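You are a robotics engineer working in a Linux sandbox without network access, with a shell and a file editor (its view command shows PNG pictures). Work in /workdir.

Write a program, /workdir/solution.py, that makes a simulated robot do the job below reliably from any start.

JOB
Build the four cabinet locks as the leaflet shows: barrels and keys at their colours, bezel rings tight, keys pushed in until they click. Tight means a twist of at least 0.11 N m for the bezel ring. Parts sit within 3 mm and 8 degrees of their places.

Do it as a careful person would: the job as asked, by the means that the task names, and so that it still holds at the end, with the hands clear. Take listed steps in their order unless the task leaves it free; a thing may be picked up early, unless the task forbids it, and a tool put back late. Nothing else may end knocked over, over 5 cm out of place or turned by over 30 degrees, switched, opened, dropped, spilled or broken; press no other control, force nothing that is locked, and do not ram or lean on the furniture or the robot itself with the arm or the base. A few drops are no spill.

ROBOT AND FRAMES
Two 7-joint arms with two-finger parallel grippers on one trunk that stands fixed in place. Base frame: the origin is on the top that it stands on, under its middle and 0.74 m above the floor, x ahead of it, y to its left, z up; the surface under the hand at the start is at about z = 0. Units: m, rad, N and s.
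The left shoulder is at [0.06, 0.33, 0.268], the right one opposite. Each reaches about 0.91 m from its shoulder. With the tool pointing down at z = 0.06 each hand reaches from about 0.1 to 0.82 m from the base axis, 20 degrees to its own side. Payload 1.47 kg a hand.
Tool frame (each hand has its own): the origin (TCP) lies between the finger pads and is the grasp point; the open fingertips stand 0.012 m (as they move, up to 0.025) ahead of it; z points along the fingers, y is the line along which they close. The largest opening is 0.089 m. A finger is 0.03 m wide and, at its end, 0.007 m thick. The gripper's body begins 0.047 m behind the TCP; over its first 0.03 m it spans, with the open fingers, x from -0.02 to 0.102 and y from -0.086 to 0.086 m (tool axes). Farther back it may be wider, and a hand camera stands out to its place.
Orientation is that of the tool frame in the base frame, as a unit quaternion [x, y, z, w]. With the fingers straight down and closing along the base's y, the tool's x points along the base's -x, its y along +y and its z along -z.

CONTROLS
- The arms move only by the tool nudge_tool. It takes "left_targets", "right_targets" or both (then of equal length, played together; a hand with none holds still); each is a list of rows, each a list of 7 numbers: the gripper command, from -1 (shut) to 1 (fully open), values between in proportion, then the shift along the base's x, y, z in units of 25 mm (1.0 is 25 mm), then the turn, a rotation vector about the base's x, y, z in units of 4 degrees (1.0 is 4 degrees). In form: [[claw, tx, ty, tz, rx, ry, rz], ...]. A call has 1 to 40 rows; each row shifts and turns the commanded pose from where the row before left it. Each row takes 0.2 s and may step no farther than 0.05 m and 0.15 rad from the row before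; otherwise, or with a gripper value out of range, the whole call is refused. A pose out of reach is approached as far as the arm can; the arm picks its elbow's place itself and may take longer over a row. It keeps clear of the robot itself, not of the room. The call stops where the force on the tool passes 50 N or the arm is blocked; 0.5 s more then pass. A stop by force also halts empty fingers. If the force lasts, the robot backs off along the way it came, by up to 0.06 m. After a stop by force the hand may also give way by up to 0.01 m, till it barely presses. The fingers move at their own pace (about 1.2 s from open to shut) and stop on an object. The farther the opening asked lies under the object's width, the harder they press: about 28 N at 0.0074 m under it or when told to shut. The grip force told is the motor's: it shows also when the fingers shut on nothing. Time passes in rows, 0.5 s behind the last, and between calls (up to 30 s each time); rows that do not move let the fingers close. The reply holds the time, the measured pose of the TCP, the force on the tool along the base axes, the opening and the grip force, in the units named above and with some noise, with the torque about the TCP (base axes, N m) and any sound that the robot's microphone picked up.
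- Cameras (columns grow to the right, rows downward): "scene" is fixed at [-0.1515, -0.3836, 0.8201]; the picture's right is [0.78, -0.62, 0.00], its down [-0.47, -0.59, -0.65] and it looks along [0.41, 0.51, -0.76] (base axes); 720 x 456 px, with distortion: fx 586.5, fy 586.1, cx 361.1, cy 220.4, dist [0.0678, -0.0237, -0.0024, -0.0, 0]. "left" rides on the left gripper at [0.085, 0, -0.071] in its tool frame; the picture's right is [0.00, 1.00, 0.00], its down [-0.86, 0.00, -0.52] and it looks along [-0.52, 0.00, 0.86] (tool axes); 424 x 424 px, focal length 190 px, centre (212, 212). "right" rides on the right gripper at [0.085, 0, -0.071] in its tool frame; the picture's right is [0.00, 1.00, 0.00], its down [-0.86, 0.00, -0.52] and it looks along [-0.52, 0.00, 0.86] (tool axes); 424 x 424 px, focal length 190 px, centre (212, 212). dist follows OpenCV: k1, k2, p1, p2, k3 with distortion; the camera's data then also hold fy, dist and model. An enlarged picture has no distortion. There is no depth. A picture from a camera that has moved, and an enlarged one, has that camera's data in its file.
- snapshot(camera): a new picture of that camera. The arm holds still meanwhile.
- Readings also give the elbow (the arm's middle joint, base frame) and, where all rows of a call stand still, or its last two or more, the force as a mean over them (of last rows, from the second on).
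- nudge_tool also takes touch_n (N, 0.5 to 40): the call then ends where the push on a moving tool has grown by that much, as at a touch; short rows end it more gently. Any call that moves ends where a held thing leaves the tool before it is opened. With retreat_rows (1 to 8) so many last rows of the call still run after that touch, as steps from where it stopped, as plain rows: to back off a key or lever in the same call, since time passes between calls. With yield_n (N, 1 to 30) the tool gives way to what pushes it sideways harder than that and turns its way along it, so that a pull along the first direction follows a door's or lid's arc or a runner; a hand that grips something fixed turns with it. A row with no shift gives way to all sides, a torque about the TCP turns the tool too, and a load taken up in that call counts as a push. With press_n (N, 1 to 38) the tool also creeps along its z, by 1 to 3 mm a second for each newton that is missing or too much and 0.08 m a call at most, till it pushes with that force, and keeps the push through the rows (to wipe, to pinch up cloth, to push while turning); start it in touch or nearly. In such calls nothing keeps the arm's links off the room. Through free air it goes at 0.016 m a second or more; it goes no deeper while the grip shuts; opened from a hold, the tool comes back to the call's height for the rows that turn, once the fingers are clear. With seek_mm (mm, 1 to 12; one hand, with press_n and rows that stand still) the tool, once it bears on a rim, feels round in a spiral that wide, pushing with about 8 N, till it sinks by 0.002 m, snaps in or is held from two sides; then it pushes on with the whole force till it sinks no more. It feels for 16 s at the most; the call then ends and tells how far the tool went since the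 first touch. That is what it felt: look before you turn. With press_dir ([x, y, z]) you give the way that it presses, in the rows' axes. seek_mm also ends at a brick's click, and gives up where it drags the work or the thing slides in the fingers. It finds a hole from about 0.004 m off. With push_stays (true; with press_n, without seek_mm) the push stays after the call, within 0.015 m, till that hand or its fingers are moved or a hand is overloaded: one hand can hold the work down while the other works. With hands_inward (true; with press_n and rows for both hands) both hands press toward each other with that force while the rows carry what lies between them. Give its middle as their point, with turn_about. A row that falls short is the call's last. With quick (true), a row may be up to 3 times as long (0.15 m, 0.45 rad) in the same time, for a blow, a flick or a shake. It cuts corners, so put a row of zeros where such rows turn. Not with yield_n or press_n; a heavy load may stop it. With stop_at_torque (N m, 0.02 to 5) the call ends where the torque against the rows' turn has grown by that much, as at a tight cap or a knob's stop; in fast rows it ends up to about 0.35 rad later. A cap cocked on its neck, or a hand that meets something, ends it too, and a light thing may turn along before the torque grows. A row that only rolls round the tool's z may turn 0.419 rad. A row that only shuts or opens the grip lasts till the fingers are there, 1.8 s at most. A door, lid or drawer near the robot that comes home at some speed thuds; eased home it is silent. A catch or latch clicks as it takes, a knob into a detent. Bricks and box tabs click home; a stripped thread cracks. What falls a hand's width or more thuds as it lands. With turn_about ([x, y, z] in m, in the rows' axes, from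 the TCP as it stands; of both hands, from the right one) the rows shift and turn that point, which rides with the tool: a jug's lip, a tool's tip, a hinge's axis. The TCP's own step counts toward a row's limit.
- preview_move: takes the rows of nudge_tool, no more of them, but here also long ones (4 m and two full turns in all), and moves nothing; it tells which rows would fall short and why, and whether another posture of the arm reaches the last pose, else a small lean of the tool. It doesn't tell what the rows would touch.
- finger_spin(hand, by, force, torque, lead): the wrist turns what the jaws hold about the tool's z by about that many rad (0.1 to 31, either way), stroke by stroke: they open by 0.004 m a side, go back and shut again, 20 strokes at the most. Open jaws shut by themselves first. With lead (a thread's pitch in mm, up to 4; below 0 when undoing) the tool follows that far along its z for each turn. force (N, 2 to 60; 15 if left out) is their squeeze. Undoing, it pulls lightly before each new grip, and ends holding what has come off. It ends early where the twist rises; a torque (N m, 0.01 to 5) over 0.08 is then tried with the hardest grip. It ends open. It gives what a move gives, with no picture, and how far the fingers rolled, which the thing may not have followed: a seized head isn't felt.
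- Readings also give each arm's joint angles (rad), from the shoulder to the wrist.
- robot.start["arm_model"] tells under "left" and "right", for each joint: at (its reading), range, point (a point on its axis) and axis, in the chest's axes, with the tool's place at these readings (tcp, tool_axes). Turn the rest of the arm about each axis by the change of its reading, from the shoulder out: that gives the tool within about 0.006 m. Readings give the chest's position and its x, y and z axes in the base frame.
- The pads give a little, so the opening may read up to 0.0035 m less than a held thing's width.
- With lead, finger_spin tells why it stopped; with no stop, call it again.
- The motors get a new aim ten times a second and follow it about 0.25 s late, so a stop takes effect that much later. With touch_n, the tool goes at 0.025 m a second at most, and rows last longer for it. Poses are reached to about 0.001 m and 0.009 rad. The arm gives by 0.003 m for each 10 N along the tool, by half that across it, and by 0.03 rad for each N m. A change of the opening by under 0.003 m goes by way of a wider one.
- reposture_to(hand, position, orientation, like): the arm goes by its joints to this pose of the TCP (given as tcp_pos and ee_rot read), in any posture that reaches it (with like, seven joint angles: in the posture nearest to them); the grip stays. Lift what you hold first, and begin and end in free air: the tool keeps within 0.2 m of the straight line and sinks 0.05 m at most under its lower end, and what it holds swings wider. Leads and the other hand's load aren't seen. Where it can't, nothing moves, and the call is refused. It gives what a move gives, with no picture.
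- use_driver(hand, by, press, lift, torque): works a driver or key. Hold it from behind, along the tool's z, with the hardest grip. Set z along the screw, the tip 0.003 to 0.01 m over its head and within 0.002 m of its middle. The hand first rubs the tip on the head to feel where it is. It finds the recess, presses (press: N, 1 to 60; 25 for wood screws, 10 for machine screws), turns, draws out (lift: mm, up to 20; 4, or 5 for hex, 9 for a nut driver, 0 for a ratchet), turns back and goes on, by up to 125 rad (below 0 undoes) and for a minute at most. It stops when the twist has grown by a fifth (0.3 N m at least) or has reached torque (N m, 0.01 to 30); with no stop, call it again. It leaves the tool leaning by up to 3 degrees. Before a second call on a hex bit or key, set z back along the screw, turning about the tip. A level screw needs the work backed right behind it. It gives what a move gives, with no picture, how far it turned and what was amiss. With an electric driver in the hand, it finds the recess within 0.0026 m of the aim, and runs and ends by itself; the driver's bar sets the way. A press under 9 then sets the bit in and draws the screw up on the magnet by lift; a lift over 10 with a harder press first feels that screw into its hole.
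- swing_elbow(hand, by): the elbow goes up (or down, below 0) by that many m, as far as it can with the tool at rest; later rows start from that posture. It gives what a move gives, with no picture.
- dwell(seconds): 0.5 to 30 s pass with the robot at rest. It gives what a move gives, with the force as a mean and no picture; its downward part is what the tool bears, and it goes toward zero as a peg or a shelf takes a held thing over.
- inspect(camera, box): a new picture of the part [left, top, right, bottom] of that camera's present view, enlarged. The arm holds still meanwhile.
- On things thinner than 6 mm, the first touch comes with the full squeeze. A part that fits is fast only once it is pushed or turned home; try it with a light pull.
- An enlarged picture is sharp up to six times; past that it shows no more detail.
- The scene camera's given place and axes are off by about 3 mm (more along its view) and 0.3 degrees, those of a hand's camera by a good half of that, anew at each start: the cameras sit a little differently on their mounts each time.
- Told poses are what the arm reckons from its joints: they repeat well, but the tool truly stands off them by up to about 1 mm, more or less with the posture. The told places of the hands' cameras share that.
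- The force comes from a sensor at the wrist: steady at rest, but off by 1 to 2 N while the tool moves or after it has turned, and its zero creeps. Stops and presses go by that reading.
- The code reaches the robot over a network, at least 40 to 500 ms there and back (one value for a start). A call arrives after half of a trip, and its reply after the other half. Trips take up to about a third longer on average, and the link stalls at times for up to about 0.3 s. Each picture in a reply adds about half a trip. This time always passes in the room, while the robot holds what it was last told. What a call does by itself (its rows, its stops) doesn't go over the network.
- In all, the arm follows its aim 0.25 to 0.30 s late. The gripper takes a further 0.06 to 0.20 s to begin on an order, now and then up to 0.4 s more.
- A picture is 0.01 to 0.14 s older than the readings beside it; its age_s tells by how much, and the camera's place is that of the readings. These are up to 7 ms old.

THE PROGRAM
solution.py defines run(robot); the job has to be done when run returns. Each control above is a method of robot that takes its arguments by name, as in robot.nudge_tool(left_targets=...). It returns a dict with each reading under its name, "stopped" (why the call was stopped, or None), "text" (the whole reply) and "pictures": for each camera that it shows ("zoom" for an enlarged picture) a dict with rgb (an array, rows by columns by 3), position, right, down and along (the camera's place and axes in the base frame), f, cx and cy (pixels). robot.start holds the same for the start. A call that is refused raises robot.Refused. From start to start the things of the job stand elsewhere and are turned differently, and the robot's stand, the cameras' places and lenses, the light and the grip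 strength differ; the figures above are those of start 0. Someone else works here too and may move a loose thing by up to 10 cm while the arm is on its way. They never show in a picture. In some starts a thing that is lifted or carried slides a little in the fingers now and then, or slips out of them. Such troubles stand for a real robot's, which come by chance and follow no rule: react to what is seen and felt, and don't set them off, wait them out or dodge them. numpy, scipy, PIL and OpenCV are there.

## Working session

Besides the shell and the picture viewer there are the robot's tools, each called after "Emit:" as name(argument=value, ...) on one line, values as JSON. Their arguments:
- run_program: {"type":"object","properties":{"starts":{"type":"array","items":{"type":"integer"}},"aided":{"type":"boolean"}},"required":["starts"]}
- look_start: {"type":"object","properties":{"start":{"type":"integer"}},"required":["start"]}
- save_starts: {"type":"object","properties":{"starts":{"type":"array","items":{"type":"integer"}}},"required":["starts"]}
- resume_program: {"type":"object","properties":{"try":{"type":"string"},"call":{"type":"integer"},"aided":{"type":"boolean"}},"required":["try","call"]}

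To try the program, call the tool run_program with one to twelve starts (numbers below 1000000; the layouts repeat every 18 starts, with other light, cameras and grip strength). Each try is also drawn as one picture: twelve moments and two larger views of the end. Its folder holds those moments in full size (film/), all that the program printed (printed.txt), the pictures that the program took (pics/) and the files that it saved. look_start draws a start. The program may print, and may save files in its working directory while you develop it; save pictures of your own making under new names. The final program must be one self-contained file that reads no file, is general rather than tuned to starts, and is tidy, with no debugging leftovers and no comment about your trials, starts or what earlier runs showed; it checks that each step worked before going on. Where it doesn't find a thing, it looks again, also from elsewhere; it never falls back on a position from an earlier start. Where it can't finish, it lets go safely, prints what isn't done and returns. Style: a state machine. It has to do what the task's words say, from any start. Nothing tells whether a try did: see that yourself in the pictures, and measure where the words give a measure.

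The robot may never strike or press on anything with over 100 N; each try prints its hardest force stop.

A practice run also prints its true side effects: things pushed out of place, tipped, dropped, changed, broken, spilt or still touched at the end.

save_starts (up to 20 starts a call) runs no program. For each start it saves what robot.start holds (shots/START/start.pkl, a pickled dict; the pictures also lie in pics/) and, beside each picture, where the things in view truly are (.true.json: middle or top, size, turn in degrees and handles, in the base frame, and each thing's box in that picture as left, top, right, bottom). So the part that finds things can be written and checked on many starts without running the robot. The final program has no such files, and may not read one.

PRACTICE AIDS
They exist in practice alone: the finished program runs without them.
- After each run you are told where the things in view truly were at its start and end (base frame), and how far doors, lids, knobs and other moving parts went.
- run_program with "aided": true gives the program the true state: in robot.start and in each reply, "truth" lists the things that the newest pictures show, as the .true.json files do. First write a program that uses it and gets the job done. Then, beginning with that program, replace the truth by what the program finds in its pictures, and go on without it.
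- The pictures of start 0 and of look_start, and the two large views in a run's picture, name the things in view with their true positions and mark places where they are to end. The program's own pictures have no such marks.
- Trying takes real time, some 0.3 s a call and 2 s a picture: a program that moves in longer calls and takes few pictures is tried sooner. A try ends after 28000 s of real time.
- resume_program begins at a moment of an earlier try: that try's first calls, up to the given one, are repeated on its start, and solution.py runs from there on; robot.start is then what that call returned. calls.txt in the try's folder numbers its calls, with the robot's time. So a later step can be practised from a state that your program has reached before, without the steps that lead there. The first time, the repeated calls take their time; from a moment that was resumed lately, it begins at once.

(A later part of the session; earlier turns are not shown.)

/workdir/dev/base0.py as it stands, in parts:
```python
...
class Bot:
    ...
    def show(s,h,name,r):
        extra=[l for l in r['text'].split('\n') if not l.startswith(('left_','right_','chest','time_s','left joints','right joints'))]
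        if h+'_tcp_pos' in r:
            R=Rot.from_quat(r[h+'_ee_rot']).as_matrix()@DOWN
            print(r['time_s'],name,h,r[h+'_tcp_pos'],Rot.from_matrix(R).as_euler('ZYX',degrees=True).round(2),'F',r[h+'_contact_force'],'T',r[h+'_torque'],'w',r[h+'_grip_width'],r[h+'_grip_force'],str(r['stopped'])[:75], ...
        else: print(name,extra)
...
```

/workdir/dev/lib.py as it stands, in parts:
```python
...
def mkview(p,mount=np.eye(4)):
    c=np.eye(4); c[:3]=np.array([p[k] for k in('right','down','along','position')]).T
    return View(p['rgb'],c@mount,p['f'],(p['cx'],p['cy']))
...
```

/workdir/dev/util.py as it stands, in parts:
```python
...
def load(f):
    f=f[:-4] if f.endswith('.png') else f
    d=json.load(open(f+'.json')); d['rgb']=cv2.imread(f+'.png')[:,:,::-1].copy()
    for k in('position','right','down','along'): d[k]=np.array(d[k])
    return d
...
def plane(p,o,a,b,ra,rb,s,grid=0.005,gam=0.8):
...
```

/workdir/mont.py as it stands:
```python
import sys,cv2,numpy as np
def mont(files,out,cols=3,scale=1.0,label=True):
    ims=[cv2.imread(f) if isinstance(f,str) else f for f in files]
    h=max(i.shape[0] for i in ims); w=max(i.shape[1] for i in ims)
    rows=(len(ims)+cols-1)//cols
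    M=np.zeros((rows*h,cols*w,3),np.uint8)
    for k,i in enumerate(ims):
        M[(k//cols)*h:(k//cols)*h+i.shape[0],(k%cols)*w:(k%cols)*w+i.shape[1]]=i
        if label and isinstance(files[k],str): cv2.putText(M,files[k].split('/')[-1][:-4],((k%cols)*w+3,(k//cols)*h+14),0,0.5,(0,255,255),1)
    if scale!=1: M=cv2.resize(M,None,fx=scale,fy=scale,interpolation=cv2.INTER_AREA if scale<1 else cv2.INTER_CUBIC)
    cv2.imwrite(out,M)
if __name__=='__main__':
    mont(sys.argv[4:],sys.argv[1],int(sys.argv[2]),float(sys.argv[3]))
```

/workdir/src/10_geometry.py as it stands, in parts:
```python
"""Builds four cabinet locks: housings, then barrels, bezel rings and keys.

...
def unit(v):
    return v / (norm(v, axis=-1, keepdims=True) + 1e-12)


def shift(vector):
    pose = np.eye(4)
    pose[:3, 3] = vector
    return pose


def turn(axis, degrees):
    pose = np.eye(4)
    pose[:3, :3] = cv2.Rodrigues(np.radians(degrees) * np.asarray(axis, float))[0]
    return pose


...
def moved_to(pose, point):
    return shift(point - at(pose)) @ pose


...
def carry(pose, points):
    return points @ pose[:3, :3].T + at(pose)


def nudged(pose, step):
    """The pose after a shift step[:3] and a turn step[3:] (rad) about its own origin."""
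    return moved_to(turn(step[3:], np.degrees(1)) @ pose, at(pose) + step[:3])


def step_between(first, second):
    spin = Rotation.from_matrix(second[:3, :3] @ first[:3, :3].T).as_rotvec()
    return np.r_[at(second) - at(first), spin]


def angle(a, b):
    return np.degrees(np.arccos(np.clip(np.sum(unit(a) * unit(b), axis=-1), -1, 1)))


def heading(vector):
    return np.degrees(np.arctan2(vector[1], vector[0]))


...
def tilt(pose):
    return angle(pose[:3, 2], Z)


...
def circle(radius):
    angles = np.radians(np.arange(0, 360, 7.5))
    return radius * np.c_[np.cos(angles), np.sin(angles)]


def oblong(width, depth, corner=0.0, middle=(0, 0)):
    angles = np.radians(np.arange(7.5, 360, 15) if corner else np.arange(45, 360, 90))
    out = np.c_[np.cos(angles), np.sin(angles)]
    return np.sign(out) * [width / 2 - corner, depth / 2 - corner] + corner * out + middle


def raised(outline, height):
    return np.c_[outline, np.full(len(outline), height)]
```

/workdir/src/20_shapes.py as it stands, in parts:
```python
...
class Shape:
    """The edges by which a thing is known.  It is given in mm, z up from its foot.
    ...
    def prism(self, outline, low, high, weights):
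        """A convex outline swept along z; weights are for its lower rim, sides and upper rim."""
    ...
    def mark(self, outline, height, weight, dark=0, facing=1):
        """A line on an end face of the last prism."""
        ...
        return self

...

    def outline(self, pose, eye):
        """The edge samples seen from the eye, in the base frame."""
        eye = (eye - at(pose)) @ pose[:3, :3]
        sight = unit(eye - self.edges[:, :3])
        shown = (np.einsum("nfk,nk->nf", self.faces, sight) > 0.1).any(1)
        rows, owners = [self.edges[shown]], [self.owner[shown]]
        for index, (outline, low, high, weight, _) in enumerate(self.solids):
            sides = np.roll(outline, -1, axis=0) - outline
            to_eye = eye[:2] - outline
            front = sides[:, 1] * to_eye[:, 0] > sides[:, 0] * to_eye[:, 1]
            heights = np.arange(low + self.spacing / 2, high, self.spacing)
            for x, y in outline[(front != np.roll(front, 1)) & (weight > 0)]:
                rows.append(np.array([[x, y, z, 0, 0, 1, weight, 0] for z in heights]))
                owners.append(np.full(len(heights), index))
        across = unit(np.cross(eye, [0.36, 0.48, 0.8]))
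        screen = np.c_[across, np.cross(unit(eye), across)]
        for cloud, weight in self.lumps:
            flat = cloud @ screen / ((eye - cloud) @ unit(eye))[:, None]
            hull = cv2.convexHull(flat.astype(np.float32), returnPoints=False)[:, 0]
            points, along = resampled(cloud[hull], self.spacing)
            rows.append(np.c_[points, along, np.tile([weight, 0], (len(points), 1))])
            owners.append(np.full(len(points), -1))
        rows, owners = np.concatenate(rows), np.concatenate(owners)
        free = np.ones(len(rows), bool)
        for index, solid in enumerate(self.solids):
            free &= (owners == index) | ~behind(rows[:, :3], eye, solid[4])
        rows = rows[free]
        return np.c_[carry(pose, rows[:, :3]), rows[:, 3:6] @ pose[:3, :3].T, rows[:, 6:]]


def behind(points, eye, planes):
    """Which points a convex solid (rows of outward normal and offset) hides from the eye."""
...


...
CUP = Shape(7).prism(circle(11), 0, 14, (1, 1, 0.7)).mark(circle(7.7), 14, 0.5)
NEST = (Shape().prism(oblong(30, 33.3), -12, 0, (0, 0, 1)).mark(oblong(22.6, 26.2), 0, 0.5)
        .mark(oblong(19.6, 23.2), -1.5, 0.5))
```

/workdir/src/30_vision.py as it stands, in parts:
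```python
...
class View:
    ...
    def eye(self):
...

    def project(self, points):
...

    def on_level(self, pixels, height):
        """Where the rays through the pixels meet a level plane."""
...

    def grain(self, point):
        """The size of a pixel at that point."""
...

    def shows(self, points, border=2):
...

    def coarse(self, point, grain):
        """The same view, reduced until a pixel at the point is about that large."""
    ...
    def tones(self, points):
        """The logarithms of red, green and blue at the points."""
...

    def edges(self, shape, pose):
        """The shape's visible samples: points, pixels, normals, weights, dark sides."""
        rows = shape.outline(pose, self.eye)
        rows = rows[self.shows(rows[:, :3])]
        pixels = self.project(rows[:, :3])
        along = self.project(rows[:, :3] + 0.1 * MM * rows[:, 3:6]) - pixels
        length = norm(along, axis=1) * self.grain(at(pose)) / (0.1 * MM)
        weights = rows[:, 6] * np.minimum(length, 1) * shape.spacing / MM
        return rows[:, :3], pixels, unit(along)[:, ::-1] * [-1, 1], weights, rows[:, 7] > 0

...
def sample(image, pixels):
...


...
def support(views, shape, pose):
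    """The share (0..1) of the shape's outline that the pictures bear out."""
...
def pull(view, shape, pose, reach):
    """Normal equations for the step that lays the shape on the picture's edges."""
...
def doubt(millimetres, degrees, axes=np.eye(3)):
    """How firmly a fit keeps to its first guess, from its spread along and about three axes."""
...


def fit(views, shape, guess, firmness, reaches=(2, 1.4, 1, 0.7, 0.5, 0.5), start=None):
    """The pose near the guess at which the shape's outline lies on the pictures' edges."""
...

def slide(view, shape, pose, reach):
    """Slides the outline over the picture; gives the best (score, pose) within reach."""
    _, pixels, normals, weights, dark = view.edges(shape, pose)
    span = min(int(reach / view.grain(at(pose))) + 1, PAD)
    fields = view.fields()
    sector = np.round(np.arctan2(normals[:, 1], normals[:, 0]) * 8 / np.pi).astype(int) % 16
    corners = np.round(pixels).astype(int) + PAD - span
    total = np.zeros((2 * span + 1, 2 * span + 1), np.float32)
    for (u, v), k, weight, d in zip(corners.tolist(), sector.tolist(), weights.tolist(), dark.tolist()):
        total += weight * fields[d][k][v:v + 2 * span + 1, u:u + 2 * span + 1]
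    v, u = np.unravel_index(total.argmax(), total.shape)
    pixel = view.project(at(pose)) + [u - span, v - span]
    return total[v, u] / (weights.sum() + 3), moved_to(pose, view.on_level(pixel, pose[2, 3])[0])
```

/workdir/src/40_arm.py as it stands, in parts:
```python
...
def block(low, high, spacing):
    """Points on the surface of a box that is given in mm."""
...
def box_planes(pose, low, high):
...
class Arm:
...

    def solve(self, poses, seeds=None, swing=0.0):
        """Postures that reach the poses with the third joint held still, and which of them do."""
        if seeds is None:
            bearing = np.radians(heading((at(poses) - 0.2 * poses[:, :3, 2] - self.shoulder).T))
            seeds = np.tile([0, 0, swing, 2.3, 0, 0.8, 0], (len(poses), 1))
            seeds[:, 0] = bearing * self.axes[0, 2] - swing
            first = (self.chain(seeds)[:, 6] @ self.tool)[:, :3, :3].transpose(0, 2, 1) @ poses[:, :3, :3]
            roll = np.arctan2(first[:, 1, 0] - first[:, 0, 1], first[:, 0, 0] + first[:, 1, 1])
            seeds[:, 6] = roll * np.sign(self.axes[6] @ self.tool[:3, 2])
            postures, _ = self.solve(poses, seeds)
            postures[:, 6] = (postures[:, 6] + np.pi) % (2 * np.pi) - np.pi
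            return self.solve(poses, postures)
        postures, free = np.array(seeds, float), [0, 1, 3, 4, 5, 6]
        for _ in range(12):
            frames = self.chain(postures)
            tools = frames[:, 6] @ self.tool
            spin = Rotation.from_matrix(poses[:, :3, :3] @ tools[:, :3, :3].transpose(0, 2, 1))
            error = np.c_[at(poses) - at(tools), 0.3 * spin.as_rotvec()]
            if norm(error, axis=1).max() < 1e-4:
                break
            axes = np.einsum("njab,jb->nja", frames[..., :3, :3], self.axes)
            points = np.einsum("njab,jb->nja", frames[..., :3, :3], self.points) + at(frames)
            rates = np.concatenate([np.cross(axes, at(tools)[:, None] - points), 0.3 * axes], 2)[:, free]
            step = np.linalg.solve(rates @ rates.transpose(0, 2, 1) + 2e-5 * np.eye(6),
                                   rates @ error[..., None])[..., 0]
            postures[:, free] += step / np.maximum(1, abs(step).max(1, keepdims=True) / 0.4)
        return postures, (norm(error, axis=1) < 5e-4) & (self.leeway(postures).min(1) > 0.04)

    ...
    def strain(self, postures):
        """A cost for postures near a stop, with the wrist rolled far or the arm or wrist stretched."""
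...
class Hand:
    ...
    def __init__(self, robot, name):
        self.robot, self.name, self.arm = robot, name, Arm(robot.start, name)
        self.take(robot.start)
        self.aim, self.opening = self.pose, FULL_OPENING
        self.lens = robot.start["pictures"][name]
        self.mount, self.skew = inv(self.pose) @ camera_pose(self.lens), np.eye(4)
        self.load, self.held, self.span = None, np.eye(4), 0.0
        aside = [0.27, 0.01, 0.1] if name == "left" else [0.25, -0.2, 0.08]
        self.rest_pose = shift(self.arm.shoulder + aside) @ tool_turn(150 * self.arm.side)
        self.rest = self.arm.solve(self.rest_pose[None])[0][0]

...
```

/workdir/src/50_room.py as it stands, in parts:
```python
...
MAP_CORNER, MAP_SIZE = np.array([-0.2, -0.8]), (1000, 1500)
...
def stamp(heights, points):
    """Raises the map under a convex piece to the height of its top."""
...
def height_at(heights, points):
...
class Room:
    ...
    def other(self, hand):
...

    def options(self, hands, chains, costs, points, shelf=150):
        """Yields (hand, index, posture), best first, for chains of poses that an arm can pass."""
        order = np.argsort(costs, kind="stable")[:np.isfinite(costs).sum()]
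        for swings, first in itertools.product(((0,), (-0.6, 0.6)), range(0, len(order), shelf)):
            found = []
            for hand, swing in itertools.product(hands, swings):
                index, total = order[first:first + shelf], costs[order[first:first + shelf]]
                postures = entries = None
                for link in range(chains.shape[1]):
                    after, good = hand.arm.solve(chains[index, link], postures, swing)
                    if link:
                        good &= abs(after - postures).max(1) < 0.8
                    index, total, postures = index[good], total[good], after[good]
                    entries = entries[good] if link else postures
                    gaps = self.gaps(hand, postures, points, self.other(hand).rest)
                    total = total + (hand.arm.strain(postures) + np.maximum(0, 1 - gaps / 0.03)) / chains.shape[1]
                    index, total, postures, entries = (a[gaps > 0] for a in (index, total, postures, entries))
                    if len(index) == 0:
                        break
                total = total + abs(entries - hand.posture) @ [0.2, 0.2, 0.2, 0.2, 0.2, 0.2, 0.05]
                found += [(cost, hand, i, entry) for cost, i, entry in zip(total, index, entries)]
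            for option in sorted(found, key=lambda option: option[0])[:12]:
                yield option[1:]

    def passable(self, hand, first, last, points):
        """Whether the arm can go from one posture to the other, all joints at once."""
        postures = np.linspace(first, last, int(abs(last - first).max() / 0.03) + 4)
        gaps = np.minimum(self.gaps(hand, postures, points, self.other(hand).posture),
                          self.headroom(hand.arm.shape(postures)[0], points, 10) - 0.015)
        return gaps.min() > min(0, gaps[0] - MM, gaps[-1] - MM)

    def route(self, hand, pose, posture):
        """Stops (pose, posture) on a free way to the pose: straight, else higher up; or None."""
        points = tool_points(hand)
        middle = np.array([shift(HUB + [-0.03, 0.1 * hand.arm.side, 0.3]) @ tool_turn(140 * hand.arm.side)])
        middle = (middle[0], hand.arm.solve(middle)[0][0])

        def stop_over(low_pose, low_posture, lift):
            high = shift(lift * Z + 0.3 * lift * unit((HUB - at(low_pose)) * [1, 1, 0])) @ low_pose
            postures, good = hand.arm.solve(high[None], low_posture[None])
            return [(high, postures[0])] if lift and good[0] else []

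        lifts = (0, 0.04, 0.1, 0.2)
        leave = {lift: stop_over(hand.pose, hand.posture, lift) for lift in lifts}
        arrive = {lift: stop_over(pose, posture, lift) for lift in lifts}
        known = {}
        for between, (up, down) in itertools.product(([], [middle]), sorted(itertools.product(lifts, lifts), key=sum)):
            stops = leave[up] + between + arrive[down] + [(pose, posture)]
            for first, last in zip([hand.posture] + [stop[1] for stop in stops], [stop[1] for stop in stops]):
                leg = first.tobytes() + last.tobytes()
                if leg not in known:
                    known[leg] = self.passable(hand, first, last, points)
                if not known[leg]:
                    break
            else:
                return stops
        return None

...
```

```bash
cd /workdir && python3 - <<'E'
p='src/40_arm.py'; s=open(p).read()
a=s.index('    def solve(self, poses, seeds=None'); b=s.index('        postures, free = np.array(seeds')
s=s[:a]+'''    def postures_for(self, poses, swing=0.0, flipped=False):
        """Like solve, from scratch, with the elbow swung so far and the wrist bent either way."""
        postures = np.tile([0, 0, swing, 2.3, 0, 0.8, 0], (len(poses), 1))
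        bearing = np.radians(heading((at(poses) - 0.2 * poses[:, :3, 2] - self.shoulder).T))
        postures[:, 0] = bearing * self.axes[0, 2] - swing
        left = self.shape(postures)[0][:, :3, :3].transpose(0, 2, 1) @ poses[:, :3, :3]
        roll = np.arctan2(left[:, 1, 0] - left[:, 0, 1], left[:, 0, 0] + left[:, 1, 1])
        postures[:, 6] = roll * np.sign(self.axes[6] @ self.tool[:3, 2])
        postures = self.solve(poses, postures)[0]
        if flipped:
            postures[:, 4:] = postures[:, 4:] * [1, -1, 1] + [np.pi, 0, np.pi]
        postures[:, 4:] = (postures[:, 4:] + np.pi) % (2 * np.pi) - np.pi
        return self.solve(poses, postures)

    def solve(self, poses, seeds):
        """Postures near the seeds that reach the poses, and which of them do."""
'''+s[b:]
s=s.replace("self.arm.solve(self.rest_pose[None])","self.arm.postures_for(self.rest_pose[None])")
open(p,'w').write(s)
p='src/50_room.py'; s=open(p).read()
a=s.index('    def options(self'); b=s.index('    def passable(')
s=s[:a]+'''    def follow(self, hand, chains, points, branch):
        """For chains of poses that the arm can pass: their numbers, first postures and costs."""
        entries, good = hand.arm.postures_for(chains[:, 0], *branch)
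        postures, costs = entries.copy(), np.zeros(len(chains))
        for link in range(chains.shape[1]):
            index = np.flatnonzero(good)
            if len(index):
                after, reached = hand.arm.solve(chains[index, link], postures[index])
                gaps = self.gaps(hand, after, points, self.other(hand).rest)
                good[index] = reached & (gaps > 0) & (abs(after - postures[index]).max(1) < 0.8)
                costs[index] += (hand.arm.strain(after) + np.maximum(0, 1 - gaps / 0.03)) / chains.shape[1]
                postures[index] = after
        costs += abs(entries - hand.posture) @ [0.2, 0.2, 0.2, 0.2, 0.2, 0.2, 0.1]
        return zip(np.flatnonzero(good), entries[good], costs[good])

    def options(self, hands, chains, costs, points, shelf=100):
        """Yields (hand, chain number, first posture) for chains of poses, good ones first."""
        order = np.argsort(costs, kind="stable")[:np.isfinite(costs).sum()]
        for branches in (((0, False), (0, True)), ((-0.6, False), (0.6, False))):
            for first in range(0, len(order), shelf):
                index = order[first:first + shelf]
                found = [(cost + costs[index[i]], hand, index[i], entry)
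                         for hand, branch in itertools.product(hands, branches)
                         for i, entry, cost in self.follow(hand, chains[index], points, branch)]
                for option in sorted(found, key=lambda option: option[0])[:12]:
                    yield option[1:]

'''+s[b:]
s=s.replace("""        return gaps.min() > min(0, gaps[0] - MM, gaps[-1] - MM)
""","""        gained = np.minimum(np.maximum.accumulate(gaps), np.maximum.accumulate(gaps[::-1])[::-1])
        return (gaps > np.minimum(0, gained - 2 * MM)).all()
""").replace("hand.arm.solve(middle)","hand.arm.postures_for(middle)")
open(p,'w').write(s)
p='src/20_shapes.py'; s=open(p).read()
a=s.index('NEST = (Shape()')
s=s[:a]+'''HOLDER = Shape(40).prism(oblong(17, 13), 0, 23, (0, 0, 0))
NEST_ROW = (84, 28, -28, -84)
PATCH = np.array([-30, 0, 10.4]) * MM


def fixture_shape():
    shape = Shape(0, 1.5).prism(oblong(92, 246), 0, 10, (0, 0, 0)).mark(oblong(9.4, 70.5, 0, (35, 0)), 10.4, 1)
    for y in NEST_ROW:
        shape.mark(oblong(16.1, 26.1, 3, (-30, y)), 10.4, 1)
    for y in NEST_ROW:
        shape.prism(oblong(29.9, 33.4, 0, (0, y)), 10, 22, (0, 0, 1))
        shape.mark(oblong(21.9, 25.35, 0, (0, y)), 22, 0.5)
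    return shape


FIXTURE = fixture_shape()


'''
s=s.replace('''    def outline(self, pose, eye):''','''    def pieces(self):
        """The corner points of each convex piece."""
        return ([np.r_[raised(outline, low), raised(outline, high)] for outline, low, high, *_ in self.solids]
                + [cloud for cloud, _ in self.lumps])

    def outline(self, pose, eye):''')
open(p,'w').write(s)
p='src/30_vision.py'; s=open(p).read()
s=s.replace('''    def edges(self, shape, pose):''','''    def tint(self, colour):
        """1 where the picture has that colour, else 0."""
        red, blue = (self.logs[..., k] - self.logs[..., 1] for k in (0, 2))
        yellowness = -blue - 1.5 * red
        masks = {"red": (red > 0.33) & (red + blue > 0.3),
                 "yellow": (yellowness > 0.2) & (red > -0.1) & (blue < -0.38),
                 "green": (red < -0.22) & (red + blue < -0.42) & (blue < 0),
                 "blue": (blue - red > 0.56) & (blue > 0.22),
                 "wood": (red > 0.08) & (blue < -0.12) & (red - blue > 0.3) & (red + blue < 0.2) & (yellowness < 0.2)}
        return masks[colour].astype(np.float32)

    def edges(self, shape, pose):''')
open(p,'w').write(s)
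E
cat > src/60_bench.py <<'E'
# ---------------------------------------------------------------------------- the fixed things

COLOURS = ("red", "yellow", "green", "blue")
BOARD_HEIGHT = 0.008
LEAFLET_WIDTH, LEAFLET_DEPTH, LEAFLET_HEIGHT = 0.42, 0.19, 0.266


def blobs(view, colour, height):
    """The outlines of the picture's patches of that colour, laid on a level plane."""
    mask = cv2.morphologyEx(view.tint(colour).astype(np.uint8), cv2.MORPH_OPEN, np.ones((3, 3), np.uint8))
    contours = cv2.findContours(mask, cv2.RETR_EXTERNAL, cv2.CHAIN_APPROX_NONE)[0]
    return [view.on_level(contour[:, 0], height)[:, :2].astype(np.float32) for contour in contours]


def find_fixture(views):
    """The fixture's pose, tried from every patch of colour that has a colour mark's size."""
    best, best_score = None, 250
    for view, colour in itertools.product(views, COLOURS):
        for blob in blobs(view, colour, PATCH[2]):
            middle, sides, degrees = cv2.minAreaRect(blob / MM)
            if abs(min(sides) - 15.5) > 3 or abs(max(sides) - 25.5) > 3:
                continue
            for flip, y in itertools.product((0, 180), NEST_ROW):
                pose = (shift(np.r_[middle, 0] * MM) @ turn(Z, degrees + flip + 90 * (sides[0] > sides[1]))
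                        @ shift([-PATCH[0], -y * MM, 0]))
                pose = fit([view], FIXTURE, pose, doubt((9, 9, 2), (0.2, 0.2, 4)), (4, 3, 2, 1.5))
                share = support([view], FIXTURE, pose)
                score = (share > 0.55) * share * view.edges(FIXTURE, pose)[3].sum()
                if score > best_score:
                    best, best_score = levelled(pose), score
    return best


def levelled(pose):
    return shift(at(pose) * [1, 1, 0]) @ turn(Z, heading(pose[:3, 0]))


def mark_colours(views, fixture):
    """The colour of the mark at each nest, or None unless all four show."""
    shares = np.zeros((4, 4))
    for view, (n, y), (c, colour) in itertools.product(views, enumerate(NEST_ROW), enumerate(COLOURS)):
        points = carry(fixture, PATCH + block((-5, y - 10, 0), (5, y + 10, 0.1), 2.5))
        if view.shows(points).all():
            shares[n, c] = max(shares[n, c], sample(view.tint(colour), view.project(points)).mean())
    order = max(itertools.permutations(range(4)), key=lambda order: shares[range(4), order].sum())
    return [COLOURS[c] for c in order] if np.sort(shares[range(4), order])[1] > 0.3 else None


def find_leaflet(views):
    """The pose of the middle of the leaflet's foot, x pointing behind it, from its bright rim."""
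    slope = unit(np.array([LEAFLET_DEPTH, 0, LEAFLET_HEIGHT]))
    rim = [(y * Y, slope) for y in np.linspace(-0.19, 0.19, 16)]
    rim += [(side * LEAFLET_WIDTH / 2 * Y + s * slope, -side * Y)
            for side in (-1, 1) for s in np.linspace(0.02, 0.1, 5)]
    rim, inward = (np.array(column) for column in zip(*rim))
    greys = [view.logs.min(2) for view in views]

    def contrast(places, step):
        poses = np.array([shift([x, y, 0]) @ turn(Z, yaw) for x, y, yaw in places])
        sides = [points @ poses[:, :3, :3].transpose(0, 2, 1) + at(poses)[:, None]
                 for points in (rim + step * inward, rim - step * inward)]
        total, count = 0, 0
        for view, grey in zip(views, greys):
            shown = view.shows(sides[0]) & view.shows(sides[1])
            inside, outside = (sample(grey, view.project(points)) for points in sides)
            total, count = total + shown * np.clip(inside - outside, -0.2, 0.25), count + shown
        return (total / np.maximum(count, 1)).mean(1)

    places = np.array(list(itertools.product(np.arange(0.3, 0.68, 0.015), np.arange(-0.4, 0.4, 0.02), range(-24, 25, 4))))
    place = places[contrast(places, 0.012).argmax()]
    for step in (0.006, 0.003):
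        places = place + np.array(list(itertools.product(range(-4, 5), repeat=3))) * step * [0.5, 0.8, 150]
        scores = contrast(places, step)
        place = places[scores > scores.max() - 0.003].mean(0)
    return shift([place[0], place[1], 0]) @ turn(Z, place[2]) if scores.max() > 0.06 else None


def leaflet_planes(pose):
    face = pose[:3, :3] @ unit(np.array([-LEAFLET_HEIGHT, 0, LEAFLET_DEPTH]))
    half = LEAFLET_WIDTH / 2
    return np.r_[box_planes(pose, [0, -half, -1], [LEAFLET_DEPTH, half, LEAFLET_HEIGHT]),
                 [np.r_[face, face @ at(pose) + 4 * MM]]]


def find_boards(views):
    """The corner points of the wooden boards."""
    wood = np.zeros(MAP_SIZE, np.float32)
    for view in views:
        for blob in blobs(view, "wood", BOARD_HEIGHT):
            if cv2.contourArea(blob / MM) > 900 and blob[:, 0].min() > 0.02:
                stamp(wood, raised(blob, 1))
    contours = cv2.findContours(wood.astype(np.uint8), cv2.RETR_EXTERNAL, cv2.CHAIN_APPROX_SIMPLE)[0]
    return [raised(cv2.boxPoints(cv2.minAreaRect(contour))[:, ::-1] * MM + MAP_CORNER, BOARD_HEIGHT)
            for contour in contours]


def calibrate(views, fixture):
    """How a camera truly sits against its told pose, from views of the fixture; also its pose."""
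    told, skew, guess = [view.camera for view in views], np.eye(4), fixture
    firm_fixture, firm_skew = doubt((9, 9, 0.05), (0.1, 0.1, 2)), doubt((2, 2, 3), (0.25, 0.25, 0.25))
    for view in views:
        apparent = slide(view.coarse(at(fixture), 0.7 * MM), FIXTURE, fixture, 0.012)[1]
        view.camera = shift(at(fixture) - at(apparent)) @ view.camera
    for reach in (2.5, 2, 1.5, 1, 0.8, 0.8):
        matrix, vector = np.zeros((12, 12)), np.zeros(12)
        matrix[:6, :6], vector[:6] = firm_fixture, firm_fixture @ step_between(fixture, guess)
        matrix[6:, 6:] = firm_skew
        for view, camera in zip(views, told):
            axes, lever = camera[:3, :3], np.cross(np.eye(3), at(fixture) - at(camera))
            effect = np.c_[np.eye(6), np.block([[-axes, lever @ axes], [np.zeros((3, 3)), -axes]])]
            stiffness, force = pull(view, FIXTURE, fixture, reach * MM)
            present = effect[:, 6:] @ step_between(np.eye(4), inv(camera) @ view.camera)
            matrix += effect.T @ stiffness @ effect
            vector += effect.T @ (force + stiffness @ present)
        solution = np.linalg.solve(matrix, vector)
        fixture, skew = nudged(fixture, solution[:6]), nudged(np.eye(4), solution[6:])
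        for view, camera in zip(views, told):
            view.camera = camera @ skew
    return skew, fixture


E
cat > /tmp/t.py <<'E'
exec(open('/workdir/dev/lib.py').read())
for n in (20,22,25,27,30):
    truth,log,st=pickle.load(open(f'runs/009_start{n}/log.pkl','rb'))
    g=[t for t in truth if t['name']=='green key'][0]['centre']; C=np.array([g[0]+0.051,g[1]+0.2645,0])
    V=[mkview(e[3]) for e in log if e[0]=='survey']
    t=time.time(); F=find_fixture(V); print(n,step_between(shift(C),F)*1000,mark_colours(V,F),time.time()-t)
    t=time.time(); L=find_leaflet(V); print('  leaf',L is not None and (at(L),heading(L[:3,0]),carry(L,np.array([.095,0,0]))),time.time()-t)
    print('  boards',[(b.min(0)[:2]-C[:2],b.max(0)[:2]-C[:2]) for b in find_boards(V)])
    P=[mkview(e[3]) for e in log if e[0]=='plate']; t=time.time(); sk,F2=calibrate(P,F)
    print('  cal',step_between(np.eye(4),sk)*1000,step_between(shift(C),F2)*1000,[round(support([v],FIXTURE,F2),2) for v in P],time.time()-t)
E
python3 /tmp/t.py
```

```text
20 [-0.5598 -1.8923  0.      0.      0.     -4.5061] ['red', 'yellow', 'green', 'blue'] 0.3494300842285156
  leaf (array([0.4625, 0.1352, 0.    ]), np.float64(-0.3), array([0.5575, 0.1347, 0.    ])) 0.44089484214782715
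  boards [(array([-0.085 , -0.3005]), array([ 0.144 , -0.1715])), (array([-0.086 ,  0.1695]), array([0.142 , 0.2975]))]
  cal [-0.3833  0.6243 -0.7422  2.1733 -0.5784 -1.3793] [-1.3631 -0.1797 -0.0001 -1.4544  1.2374  1.3447] [0.88, 0.86, 0.84] 0.798530101776123
22 [-0.841  -0.5434  0.      0.      0.     -1.2003] ['red', 'yellow', 'green', 'blue'] 0.6059396266937256
  leaf (array([ 0.495 , -0.0892,  0.    ]), np.float64(7.550000000000001), array([ 0.5892, -0.0767,  0.    ])) 0.41440773010253906
  boards [(array([-0.083 ,  0.1715]), array([0.144 , 0.2995])), (array([-0.085 , -0.3005]), array([ 0.143 , -0.1695]))]
  cal [-0.7037 -0.8438 -1.3662  2.3751  1.061   0.6566] [ 0.503  -0.8665 -0.0001 -0.845   0.5222 -2.4238] [0.88, 0.89, 0.89] 0.7079260349273682
25 [ -0.9905 -57.3298   0.       0.       0.      -6.0467] ['yellow', 'green', 'blue', 'red'] 0.5660209655761719
  leaf (array([ 0.345, -0.06 ,  0.   ]), np.float64(0.225), array([ 0.44  , -0.0596,  0.    ])) 0.40042996406555176
  boards [(array([-0.085 ,  0.1675]), array([0.144 , 0.2985])), (array([-0.086 , -0.2995]), array([ 0.145 , -0.1695]))]
  cal [ 0.7013  2.4797 -1.0149  0.7189  1.6328  0.4053] [ -0.0504 -56.1991  -0.0011   1.7716   0.9764  -5.1167] [0.67, 0.65, 0.76] 0.7084047794342041
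27 [-2.9991 -0.7622  0.      0.      0.     -2.4488] ['red', 'yellow', 'green', 'blue'] 0.5374112129211426
  leaf (array([ 0.4789, -0.2006,  0.    ]), np.float64(11.212500000000002), array([ 0.5721, -0.1821,  0.    ])) 0.4122169017791748
  boards [(array([-0.085 ,  0.1675]), array([0.142 , 0.2975])), (array([-0.086 , -0.3005]), array([ 0.142 , -0.1715]))]
  cal [ 2.4243  0.584  -1.299   2.3143 -2.3735 -2.6169] [-1.1743 -1.1424 -0.0005 -0.2603  1.2639  0.0446] [0.89, 0.86, 0.87] 0.7099990844726562
30 [-0.5548  0.2562  0.      0.      0.     -1.9312] ['red', 'yellow', 'green', 'blue'] 0.535834789276123
  leaf (array([0.5085, 0.    , 0.    ]), np.float64(-0.45), array([ 0.6035, -0.0007,  0.    ])) 0.4184088706970215
  boards [(array([-0.084 ,  0.1725]), array([0.141 , 0.2995])), (array([-0.086 , -0.2995]), array([ 0.144 , -0.1685]))]
  cal [ 0.4429 -0.4059  0.1541  6.4964 -1.511  -0.75  ] [-0.4079 -1.0715  0.0002 -2.2148  0.8681 -2.425 ] [0.92, 0.91, 0.93] 0.7159016132354736
```

```bash
cd /workdir && python3 - <<'E'
p='src/60_bench.py'; s=open(p).read()
s=s.replace("best, best_score = None, 250","best, best_score = None, 80")
s=s.replace("""                pose = fit([view], FIXTURE, pose, doubt((9, 9, 2), (0.2, 0.2, 4)), (4, 3, 2, 1.5))
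                share = support([view], FIXTURE, pose)
                score = (share > 0.55) * share * view.edges(FIXTURE, pose)[3].sum()
""","""                pose = fit([view], FIXTURE, pose, firmness, reaches)
                if support([view], FIXTURE, pose) < 0.5:
                    continue
                score = sum((support([other], FIXTURE, fit([other], FIXTURE, pose, firmness, reaches)) - 0.45)
                            * other.edges(FIXTURE, pose)[3].sum() for other in views)
""").replace("""    for view, colour in itertools.product(views, COLOURS):
        for blob""","""    firmness, reaches = doubt((9, 9, 2), (0.2, 0.2, 4)), (7, 5, 3, 2, 1.5)
    for view, colour in itertools.product(views, COLOURS):
        for blob""")
s=s.replace("greys = [view.logs.min(2) for view in views]","papers = [np.dstack([view.logs.min(2), 2 * (view.logs[..., 0] - view.logs[..., 2])]) for view in views]")
s=s.replace("for view, grey in zip(views, greys)","for view, paper in zip(views, papers)").replace("sample(grey,","sample(paper,").replace("np.clip(inside - outside, -0.2, 0.25)","np.clip((inside - outside).min(-1), -0.05, 0.25)").replace("from its bright rim.","from its rim,\n    which is brighter and less blue than the bench.")
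open(p,'w').write(s)
p='src/30_vision.py'; s=open(p).read()
s=s.replace('''def slide(view, shape, pose, reach):
    """Slides the outline over the picture; gives the best (score, pose) within reach."""''','''def slide(view, shape, pose, reach, tinted=None):
    """Slides the outline over the picture; gives the best (score, pose) within reach.

    With tinted = (point, mask), that point of the shape has to fall on the mask.
    """''')
s=s.replace('''    v, u = np.unravel_index(total''','''    if tinted:
        pixel = view.project(carry(pose, tinted[0]))
        total *= cv2.getRectSubPix(tinted[1], total.shape, np.clip(pixel, 0, view.size - 1).tolist())
    v, u = np.unravel_index(total''')
open(p,'w').write(s)
E
python3 /tmp/t.py | grep -v -e boards -e cal
cat > src/70_parts.py <<'E'
# ---------------------------------------------------------------------------- the parts

def leaning(tilts, step, spins=(0,)):
    return [turn(Z, way) @ turn(Y, lean) @ turn(Z, spin)
            for lean in tilts for way in range(0, 360, step) for spin in spins]


class Kind:
    """A sort of part: its shape, the ways it can rest, and where and how wide it is gripped."""

    def __init__(self, name, shape, rests, ends=(0, 0), grips=(), holds=(), paint=None):
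        self.name, self.shape, self.rests = name, shape, rests
        self.foot, self.top = np.array(ends) * MM
        self.grips, self.holds = grips, np.array(holds) * MM
        self.pieces = shape.pieces()
        self.paint = None if paint is None else self.pieces[paint]

    def depth(self, pose):
        """How far the part reaches below its origin when it is turned like that."""
        return -min((np.concatenate(self.pieces) @ pose[2, :3]).min(), self.foot * pose[2, 2])


UPRIGHT = [np.eye(4)]
AROUND = range(0, 360, 15)
HOUSINGS = Kind("housing", HOUSING, UPRIGHT + leaning([20], 45) + leaning([72, 100], 15), (-17.5, 17.5),
                [(spin, 0.021) for spin in AROUND], (9.5, 13))
BARRELS = Kind("barrel", BARREL, UPRIGHT + leaning([25], 45) + leaning([68, 88, 108], 15), (-17, 17),
               [(spin, 0.0144) for spin in AROUND], (15, 11), paint=1)
RINGS = Kind("bezel ring", RING, UPRIGHT + leaning([22, 158], 45) + leaning([90], 15) + [turn(Y, 180)], (-6.5, 6.5),
             [(spin, 0.0286) for spin in AROUND], (3,))
KEYS = Kind("key", KEY, leaning([0], 15)[:12] + leaning([65, 88, 105], 15, [90]), (-40, 11),
            [(0, 0.006), (180, 0.006), (90, 0.024), (270, 0.024)], (3, 6, 0), paint=0)
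CUPS = Kind("cup", CUP, UPRIGHT, (-7, 7))
ORDER = (HOUSINGS, BARRELS, RINGS, KEYS)


class Part:
    def __init__(self, kind, colour, pose, score=0.0):
        self.kind, self.colour, self.pose, self.score = kind, colour, pose, score

    @property
    def sort(self):
        return self.kind, self.colour

    def pieces(self):
        return [carry(self.pose, piece) for piece in self.kind.pieces]

    def __str__(self):
        return f"{self.colour} {self.kind.name}" if self.colour else self.kind.name


def likeness(view, kind, colour, pose):
    """0..1 for how well the picture's colours and shades suit the part at that pose."""
    if colour:
        hull = cv2.convexHull(np.round(view.project(carry(pose, kind.paint))).astype(np.int32))
        inside = cv2.fillConvexPoly(np.zeros(view.size[::-1], np.uint8), hull, 1)
        near, far = (cv2.dilate(inside, np.ones((3, 3), np.uint8), iterations=int(r / view.grain(at(pose))) + 1)
                     for r in (0.8 * MM, 3 * MM))
        tint, around = view.tint(colour), far - near
        filled, spilt = ((tint * zone).sum() / (zone.sum() + 1) for zone in (inside, around))
        return float(np.clip(2 * filled - 0.4, 0, 1) * np.clip(1.05 - spilt, 0.3, 1))
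    if kind is RINGS or angle(pose[:3, 2], view.eye - at(pose)) > 55:
        return 1.0
    hole, rim, near = (np.median(view.tones(carry(pose, raised(circle(r * MM), kind.top))).mean(1))
                       for r in (5.6, 9.1, 24))
    if kind is CUPS:
        return float(np.clip(1 + 5 * (near - rim), 0, 1))
    return float(np.clip(4 * (rim - hole) - 0.2, 0, 1) * np.clip(1.6 + 4 * (rim - near), 0.4, 1))


def refine(view, kind, colour, pose):
    """Fits a rough pose to the view; gives the part with its score."""
    firmness = doubt((6, 6, 4), (10, 10, 10))
    rough = fit([view.coarse(at(pose), 0.5 * MM)], kind.shape, pose, firmness, (3, 2.2, 1.6, 1.2))
    if view.grain(at(pose)) < 0.4 * MM:
        rough = fit([view], kind.shape, pose, firmness, (1.2, 0.9, 0.7, 0.5, 0.5), rough)
    shown = view.edges(kind.shape, rough)[3].sum() / (kind.shape.outline(rough, view.eye)[:, 6].sum() * kind.shape.spacing / MM)
    score = support([view], kind.shape, rough) * likeness(view, kind, colour, rough) * min(1, 1.7 * shown)
    return Part(kind, colour, rough, score)


def recognise(view, kind, colour, point, reach, floor, tries=1, least=0.2):
    """The best match for such a part within reach of a point, however it rests; or None."""
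    small = view.coarse(point, 0.6 * MM)
    tinted = None
    if colour:
        mask = np.minimum(1, 2.5 * cv2.blur(small.tint(colour), (9, 9)))
        tinted = (kind.paint.mean(0), mask)
        side = 2 * int((reach + 0.02) / small.grain(point))
        if cv2.getRectSubPix(mask, (side, side), np.clip(small.project(point), 0, small.size - 1).tolist()).max() < 0.8:
            return None
    matches = [slide(small, kind.shape, moved_to(rest, point), reach, tinted) for rest in kind.rests]
    parts = []
    for score, pose in sorted(matches, key=lambda m: -m[0])[:tries]:
        if score > least:
            level = min(height_at(floor, at(pose)), 0.01) + kind.depth(pose)
            if kind is KEYS and tilt(pose) < 30:
                level = kind.depth(pose) + BOARD_HEIGHT
            parts.append(refine(view, kind, colour, moved_to(pose, view.on_level(view.project(at(pose)), level)[0])))
    return max(parts, key=lambda part: part.score, default=None)


def sightings(view, sorts, room):
    """Everything in a view from above that may be a part of these sorts."""
    ticks = (np.arange(6) + 0.5) / 6
    points = view.on_level(np.array(list(itertools.product(ticks, ticks))) * view.size, 0.02)
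    du, dv = view.slopes
    busy = cv2.blur((np.hypot(du, dv).mean(2) > 2 * view.faint).astype(np.float32), tuple(view.size // 4))
    points = points[sample(busy, view.project(points)) > 0.01]
    found = [recognise(view, kind, colour, point, 0.65 * view.size[0] / 6 * view.grain(point), room.floor, 2, 0.25)
             for point in points for kind, colour in sorts]
    return [part for part in found if part and not behind(at(part.pose)[None], view.eye, room.leaflet)[0]]


E
cat > /tmp/t.py <<'E'
exec(open('/workdir/dev/lib.py').read())
SORTS=[(HOUSINGS,None),(RINGS,None),(CUPS,None)]+[(k,c) for k in(BARRELS,KEYS) for c in COLOURS]
class R: pass
for n in (20,27,30):
    truth,log,st=pickle.load(open(f'runs/009_start{n}/log.pkl','rb'))
    V=[mkview(e[3]) for e in log if e[0]=='survey']
    F=find_fixture(V); room=R(); room.leaflet=leaflet_planes(find_leaflet(V)); room.floor=np.zeros(MAP_SIZE,np.float32)
    for p in find_boards(V)+[carry(F,p) for p in FIXTURE.pieces()]: stamp(room.floor,p)
    t=time.time(); S=sum([sightings(v,SORTS,room) for v in V],[]); print(n,len(S),time.time()-t)
    for kind in (HOUSINGS,RINGS,CUPS,BARRELS,KEYS):
        kept=[]
        for p in sorted([p for p in S if p.kind is kind],key=lambda p:-p.score):
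            if all(norm(at(p.pose)-at(q.pose))>.015 for q in kept): kept.append(p)
        out=[]
        for p in kept[:8]:
            tt=min(truth,key=lambda t:norm(t['centre'][:2]-at(p.pose)[:2])); d=norm(tt['centre'][:2]-at(p.pose)[:2])
            out.append('%.2f:%s/%d'%(p.score,('OK%.0f'%(d*1000) if str(p) in tt['name'] else tt['name'].split()[1]) if d<.015 else '(%.2f,%.2f)'%tuple(at(p.pose)[:2]-at(F)[:2]),tilt(p.pose)))
        print('  ',kind.name,' '.join(out))
E
python3 /tmp/t.py
```

```text
20 [-0.5599 -1.8924  0.      0.      0.     -4.5082] ['red', 'yellow', 'green', 'blue'] 0.9675726890563965
  leaf (array([0.4625, 0.1352, 0.    ]), np.float64(-0.3), array([0.5575, 0.1347, 0.    ])) 0.4996371269226074
22 [-0.8383 -0.5425  0.      0.      0.     -1.177 ] ['red', 'yellow', 'green', 'blue'] 2.554586887359619
  leaf (array([ 0.4958, -0.0904,  0.    ]), np.float64(7.7749999999999995), array([ 0.5899, -0.0775,  0.    ])) 0.4892294406890869
25 [-0.6182 -1.2426  0.      0.      0.     -5.6296] ['red', 'yellow', 'green', 'blue'] 1.395887851715088
  leaf (array([ 0.5273, -0.0708,  0.    ]), np.float64(-8.175), array([ 0.6213, -0.0843,  0.    ])) 0.4805634021759033
27 [-2.9991 -0.7628  0.      0.      0.     -2.4497] ['red', 'yellow', 'green', 'blue'] 1.859039306640625
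  leaf (array([ 0.4789, -0.2006,  0.    ]), np.float64(11.212500000000002), array([ 0.5721, -0.1821,  0.    ])) 0.48886895179748535
30 [-2.1173  1.0638  0.      0.      0.     -4.4239] ['red', 'yellow', 'green', 'blue'] 2.053628921508789
  leaf (array([ 0.5085, -0.0072,  0.    ]), np.float64(-0.45), array([ 0.6035, -0.0079,  0.    ])) 0.5006396770477295
20 443 44.4829626083374
   housing 0.69:OK3/1 0.67:OK1/1 0.64:OK3/1 0.59:(-0.00,0.04)/70 0.59:(0.04,0.02)/68 0.55:(-0.00,-0.10)/99 0.55:(-0.14,-0.33)/71 0.55:(0.00,-0.13)/66
   bezel ring 0.79:(-0.00,0.02)/95 0.78:OK3/2 0.76:OK1/1 0.75:OK3/13 0.75:(0.01,0.09)/82 0.73:(-0.00,-0.07)/93 0.73:(-0.00,-0.02)/85 0.72:(-0.00,-0.09)/83
   cup 0.77:(0.11,-0.20)/2 0.75:(-0.05,-0.20)/1 0.75:(0.06,-0.20)/2 0.71:barrel/3 0.59:housing/4 0.45:(-0.00,0.03)/6 0.45:housing/3 0.44:(-0.00,0.09)/5
   barrel 0.90:OK6/22 0.89:OK9/23 0.81:OK6/23 0.81:OK9/24 0.58:OK10/24 0.42:(-0.03,0.04)/27 0.41:key/0 0.41:key/24
   key 0.71:OK1/2 0.70:OK1/2 0.57:OK1/1 0.57:OK1/2 0.39:(-0.03,0.02)/62 0.33:(-0.03,-0.03)/63 0.33:(-0.03,0.08)/94 0.33:(-0.03,0.03)/92
27 473 45.3982994556427
   housing 0.67:OK4/74 0.66:OK4/0 0.65:(-0.02,-0.02)/72 0.64:OK3/2 0.61:OK2/1 0.61:(0.02,0.03)/71 0.58:(-0.01,0.08)/73 0.56:(0.02,0.08)/72
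   bezel ring 0.90:OK3/14 0.88:OK1/17 0.85:OK2/2 0.83:OK2/23 0.76:(0.00,0.09)/83 0.76:(-0.00,0.04)/90 0.73:(-0.00,0.02)/85 0.71:housing/177
   cup 0.75:(0.00,-0.21)/1 0.66:(0.11,-0.20)/1 0.66:barrel/2 0.65:(-0.05,-0.21)/3 0.58:housing/1 0.56:housing/5 0.47:(0.00,-0.09)/9 0.43:(-0.00,-0.02)/4
   barrel 0.89:OK7/19 0.87:OK6/24 0.83:OK9/24 0.79:OK5/25 0.50:(-0.10,-0.09)/61 0.45:(-0.01,0.03)/20 0.38:(-0.01,-0.25)/73 0.37:(0.05,-0.25)/70
   key 0.67:OK3/3 0.67:OK2/4 0.63:OK4/2 0.61:(-0.01,0.08)/4 0.55:OK4/1 0.48:(-0.03,-0.03)/105 0.45:(-0.04,0.03)/4 0.44:(-0.02,0.08)/106
30 458 39.9805634021759
   housing 0.77:OK2/1 0.75:OK2/0 0.72:OK2/0 0.61:(-0.01,0.03)/71 0.60:OK1/1 0.58:(0.02,-0.03)/71 0.57:(0.00,0.04)/97 0.56:(0.12,-0.17)/67
   bezel ring 0.92:OK3/26 0.88:OK2/15 0.88:OK2/2 0.85:OK3/2 0.76:(0.00,-0.02)/90 0.76:(0.00,0.04)/84 0.75:housing/177 0.73:housing/159
   cup 0.82:(0.11,-0.20)/0 0.77:(0.00,-0.21)/1 0.75:(-0.05,-0.21)/0 0.68:(0.06,-0.20)/0 0.54:housing/1 0.47:ring/3 0.45:barrel/6 0.43:(0.01,-0.03)/5
   barrel 0.91:OK8/24 0.84:OK6/24 0.80:OK9/21 0.58:OK2/88 0.48:(-0.02,0.07)/25 0.44:(0.02,-0.18)/87 0.38:key/66 0.36:(-0.02,0.04)/22
   key 0.75:OK2/2 0.71:OK2/0 0.69:OK2/2 0.67:(-0.01,0.03)/3 0.64:OK2/3 0.47:(-0.03,0.08)/58 0.45:(-0.03,-0.03)/57 0.44:(-0.03,-0.08)/104
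```

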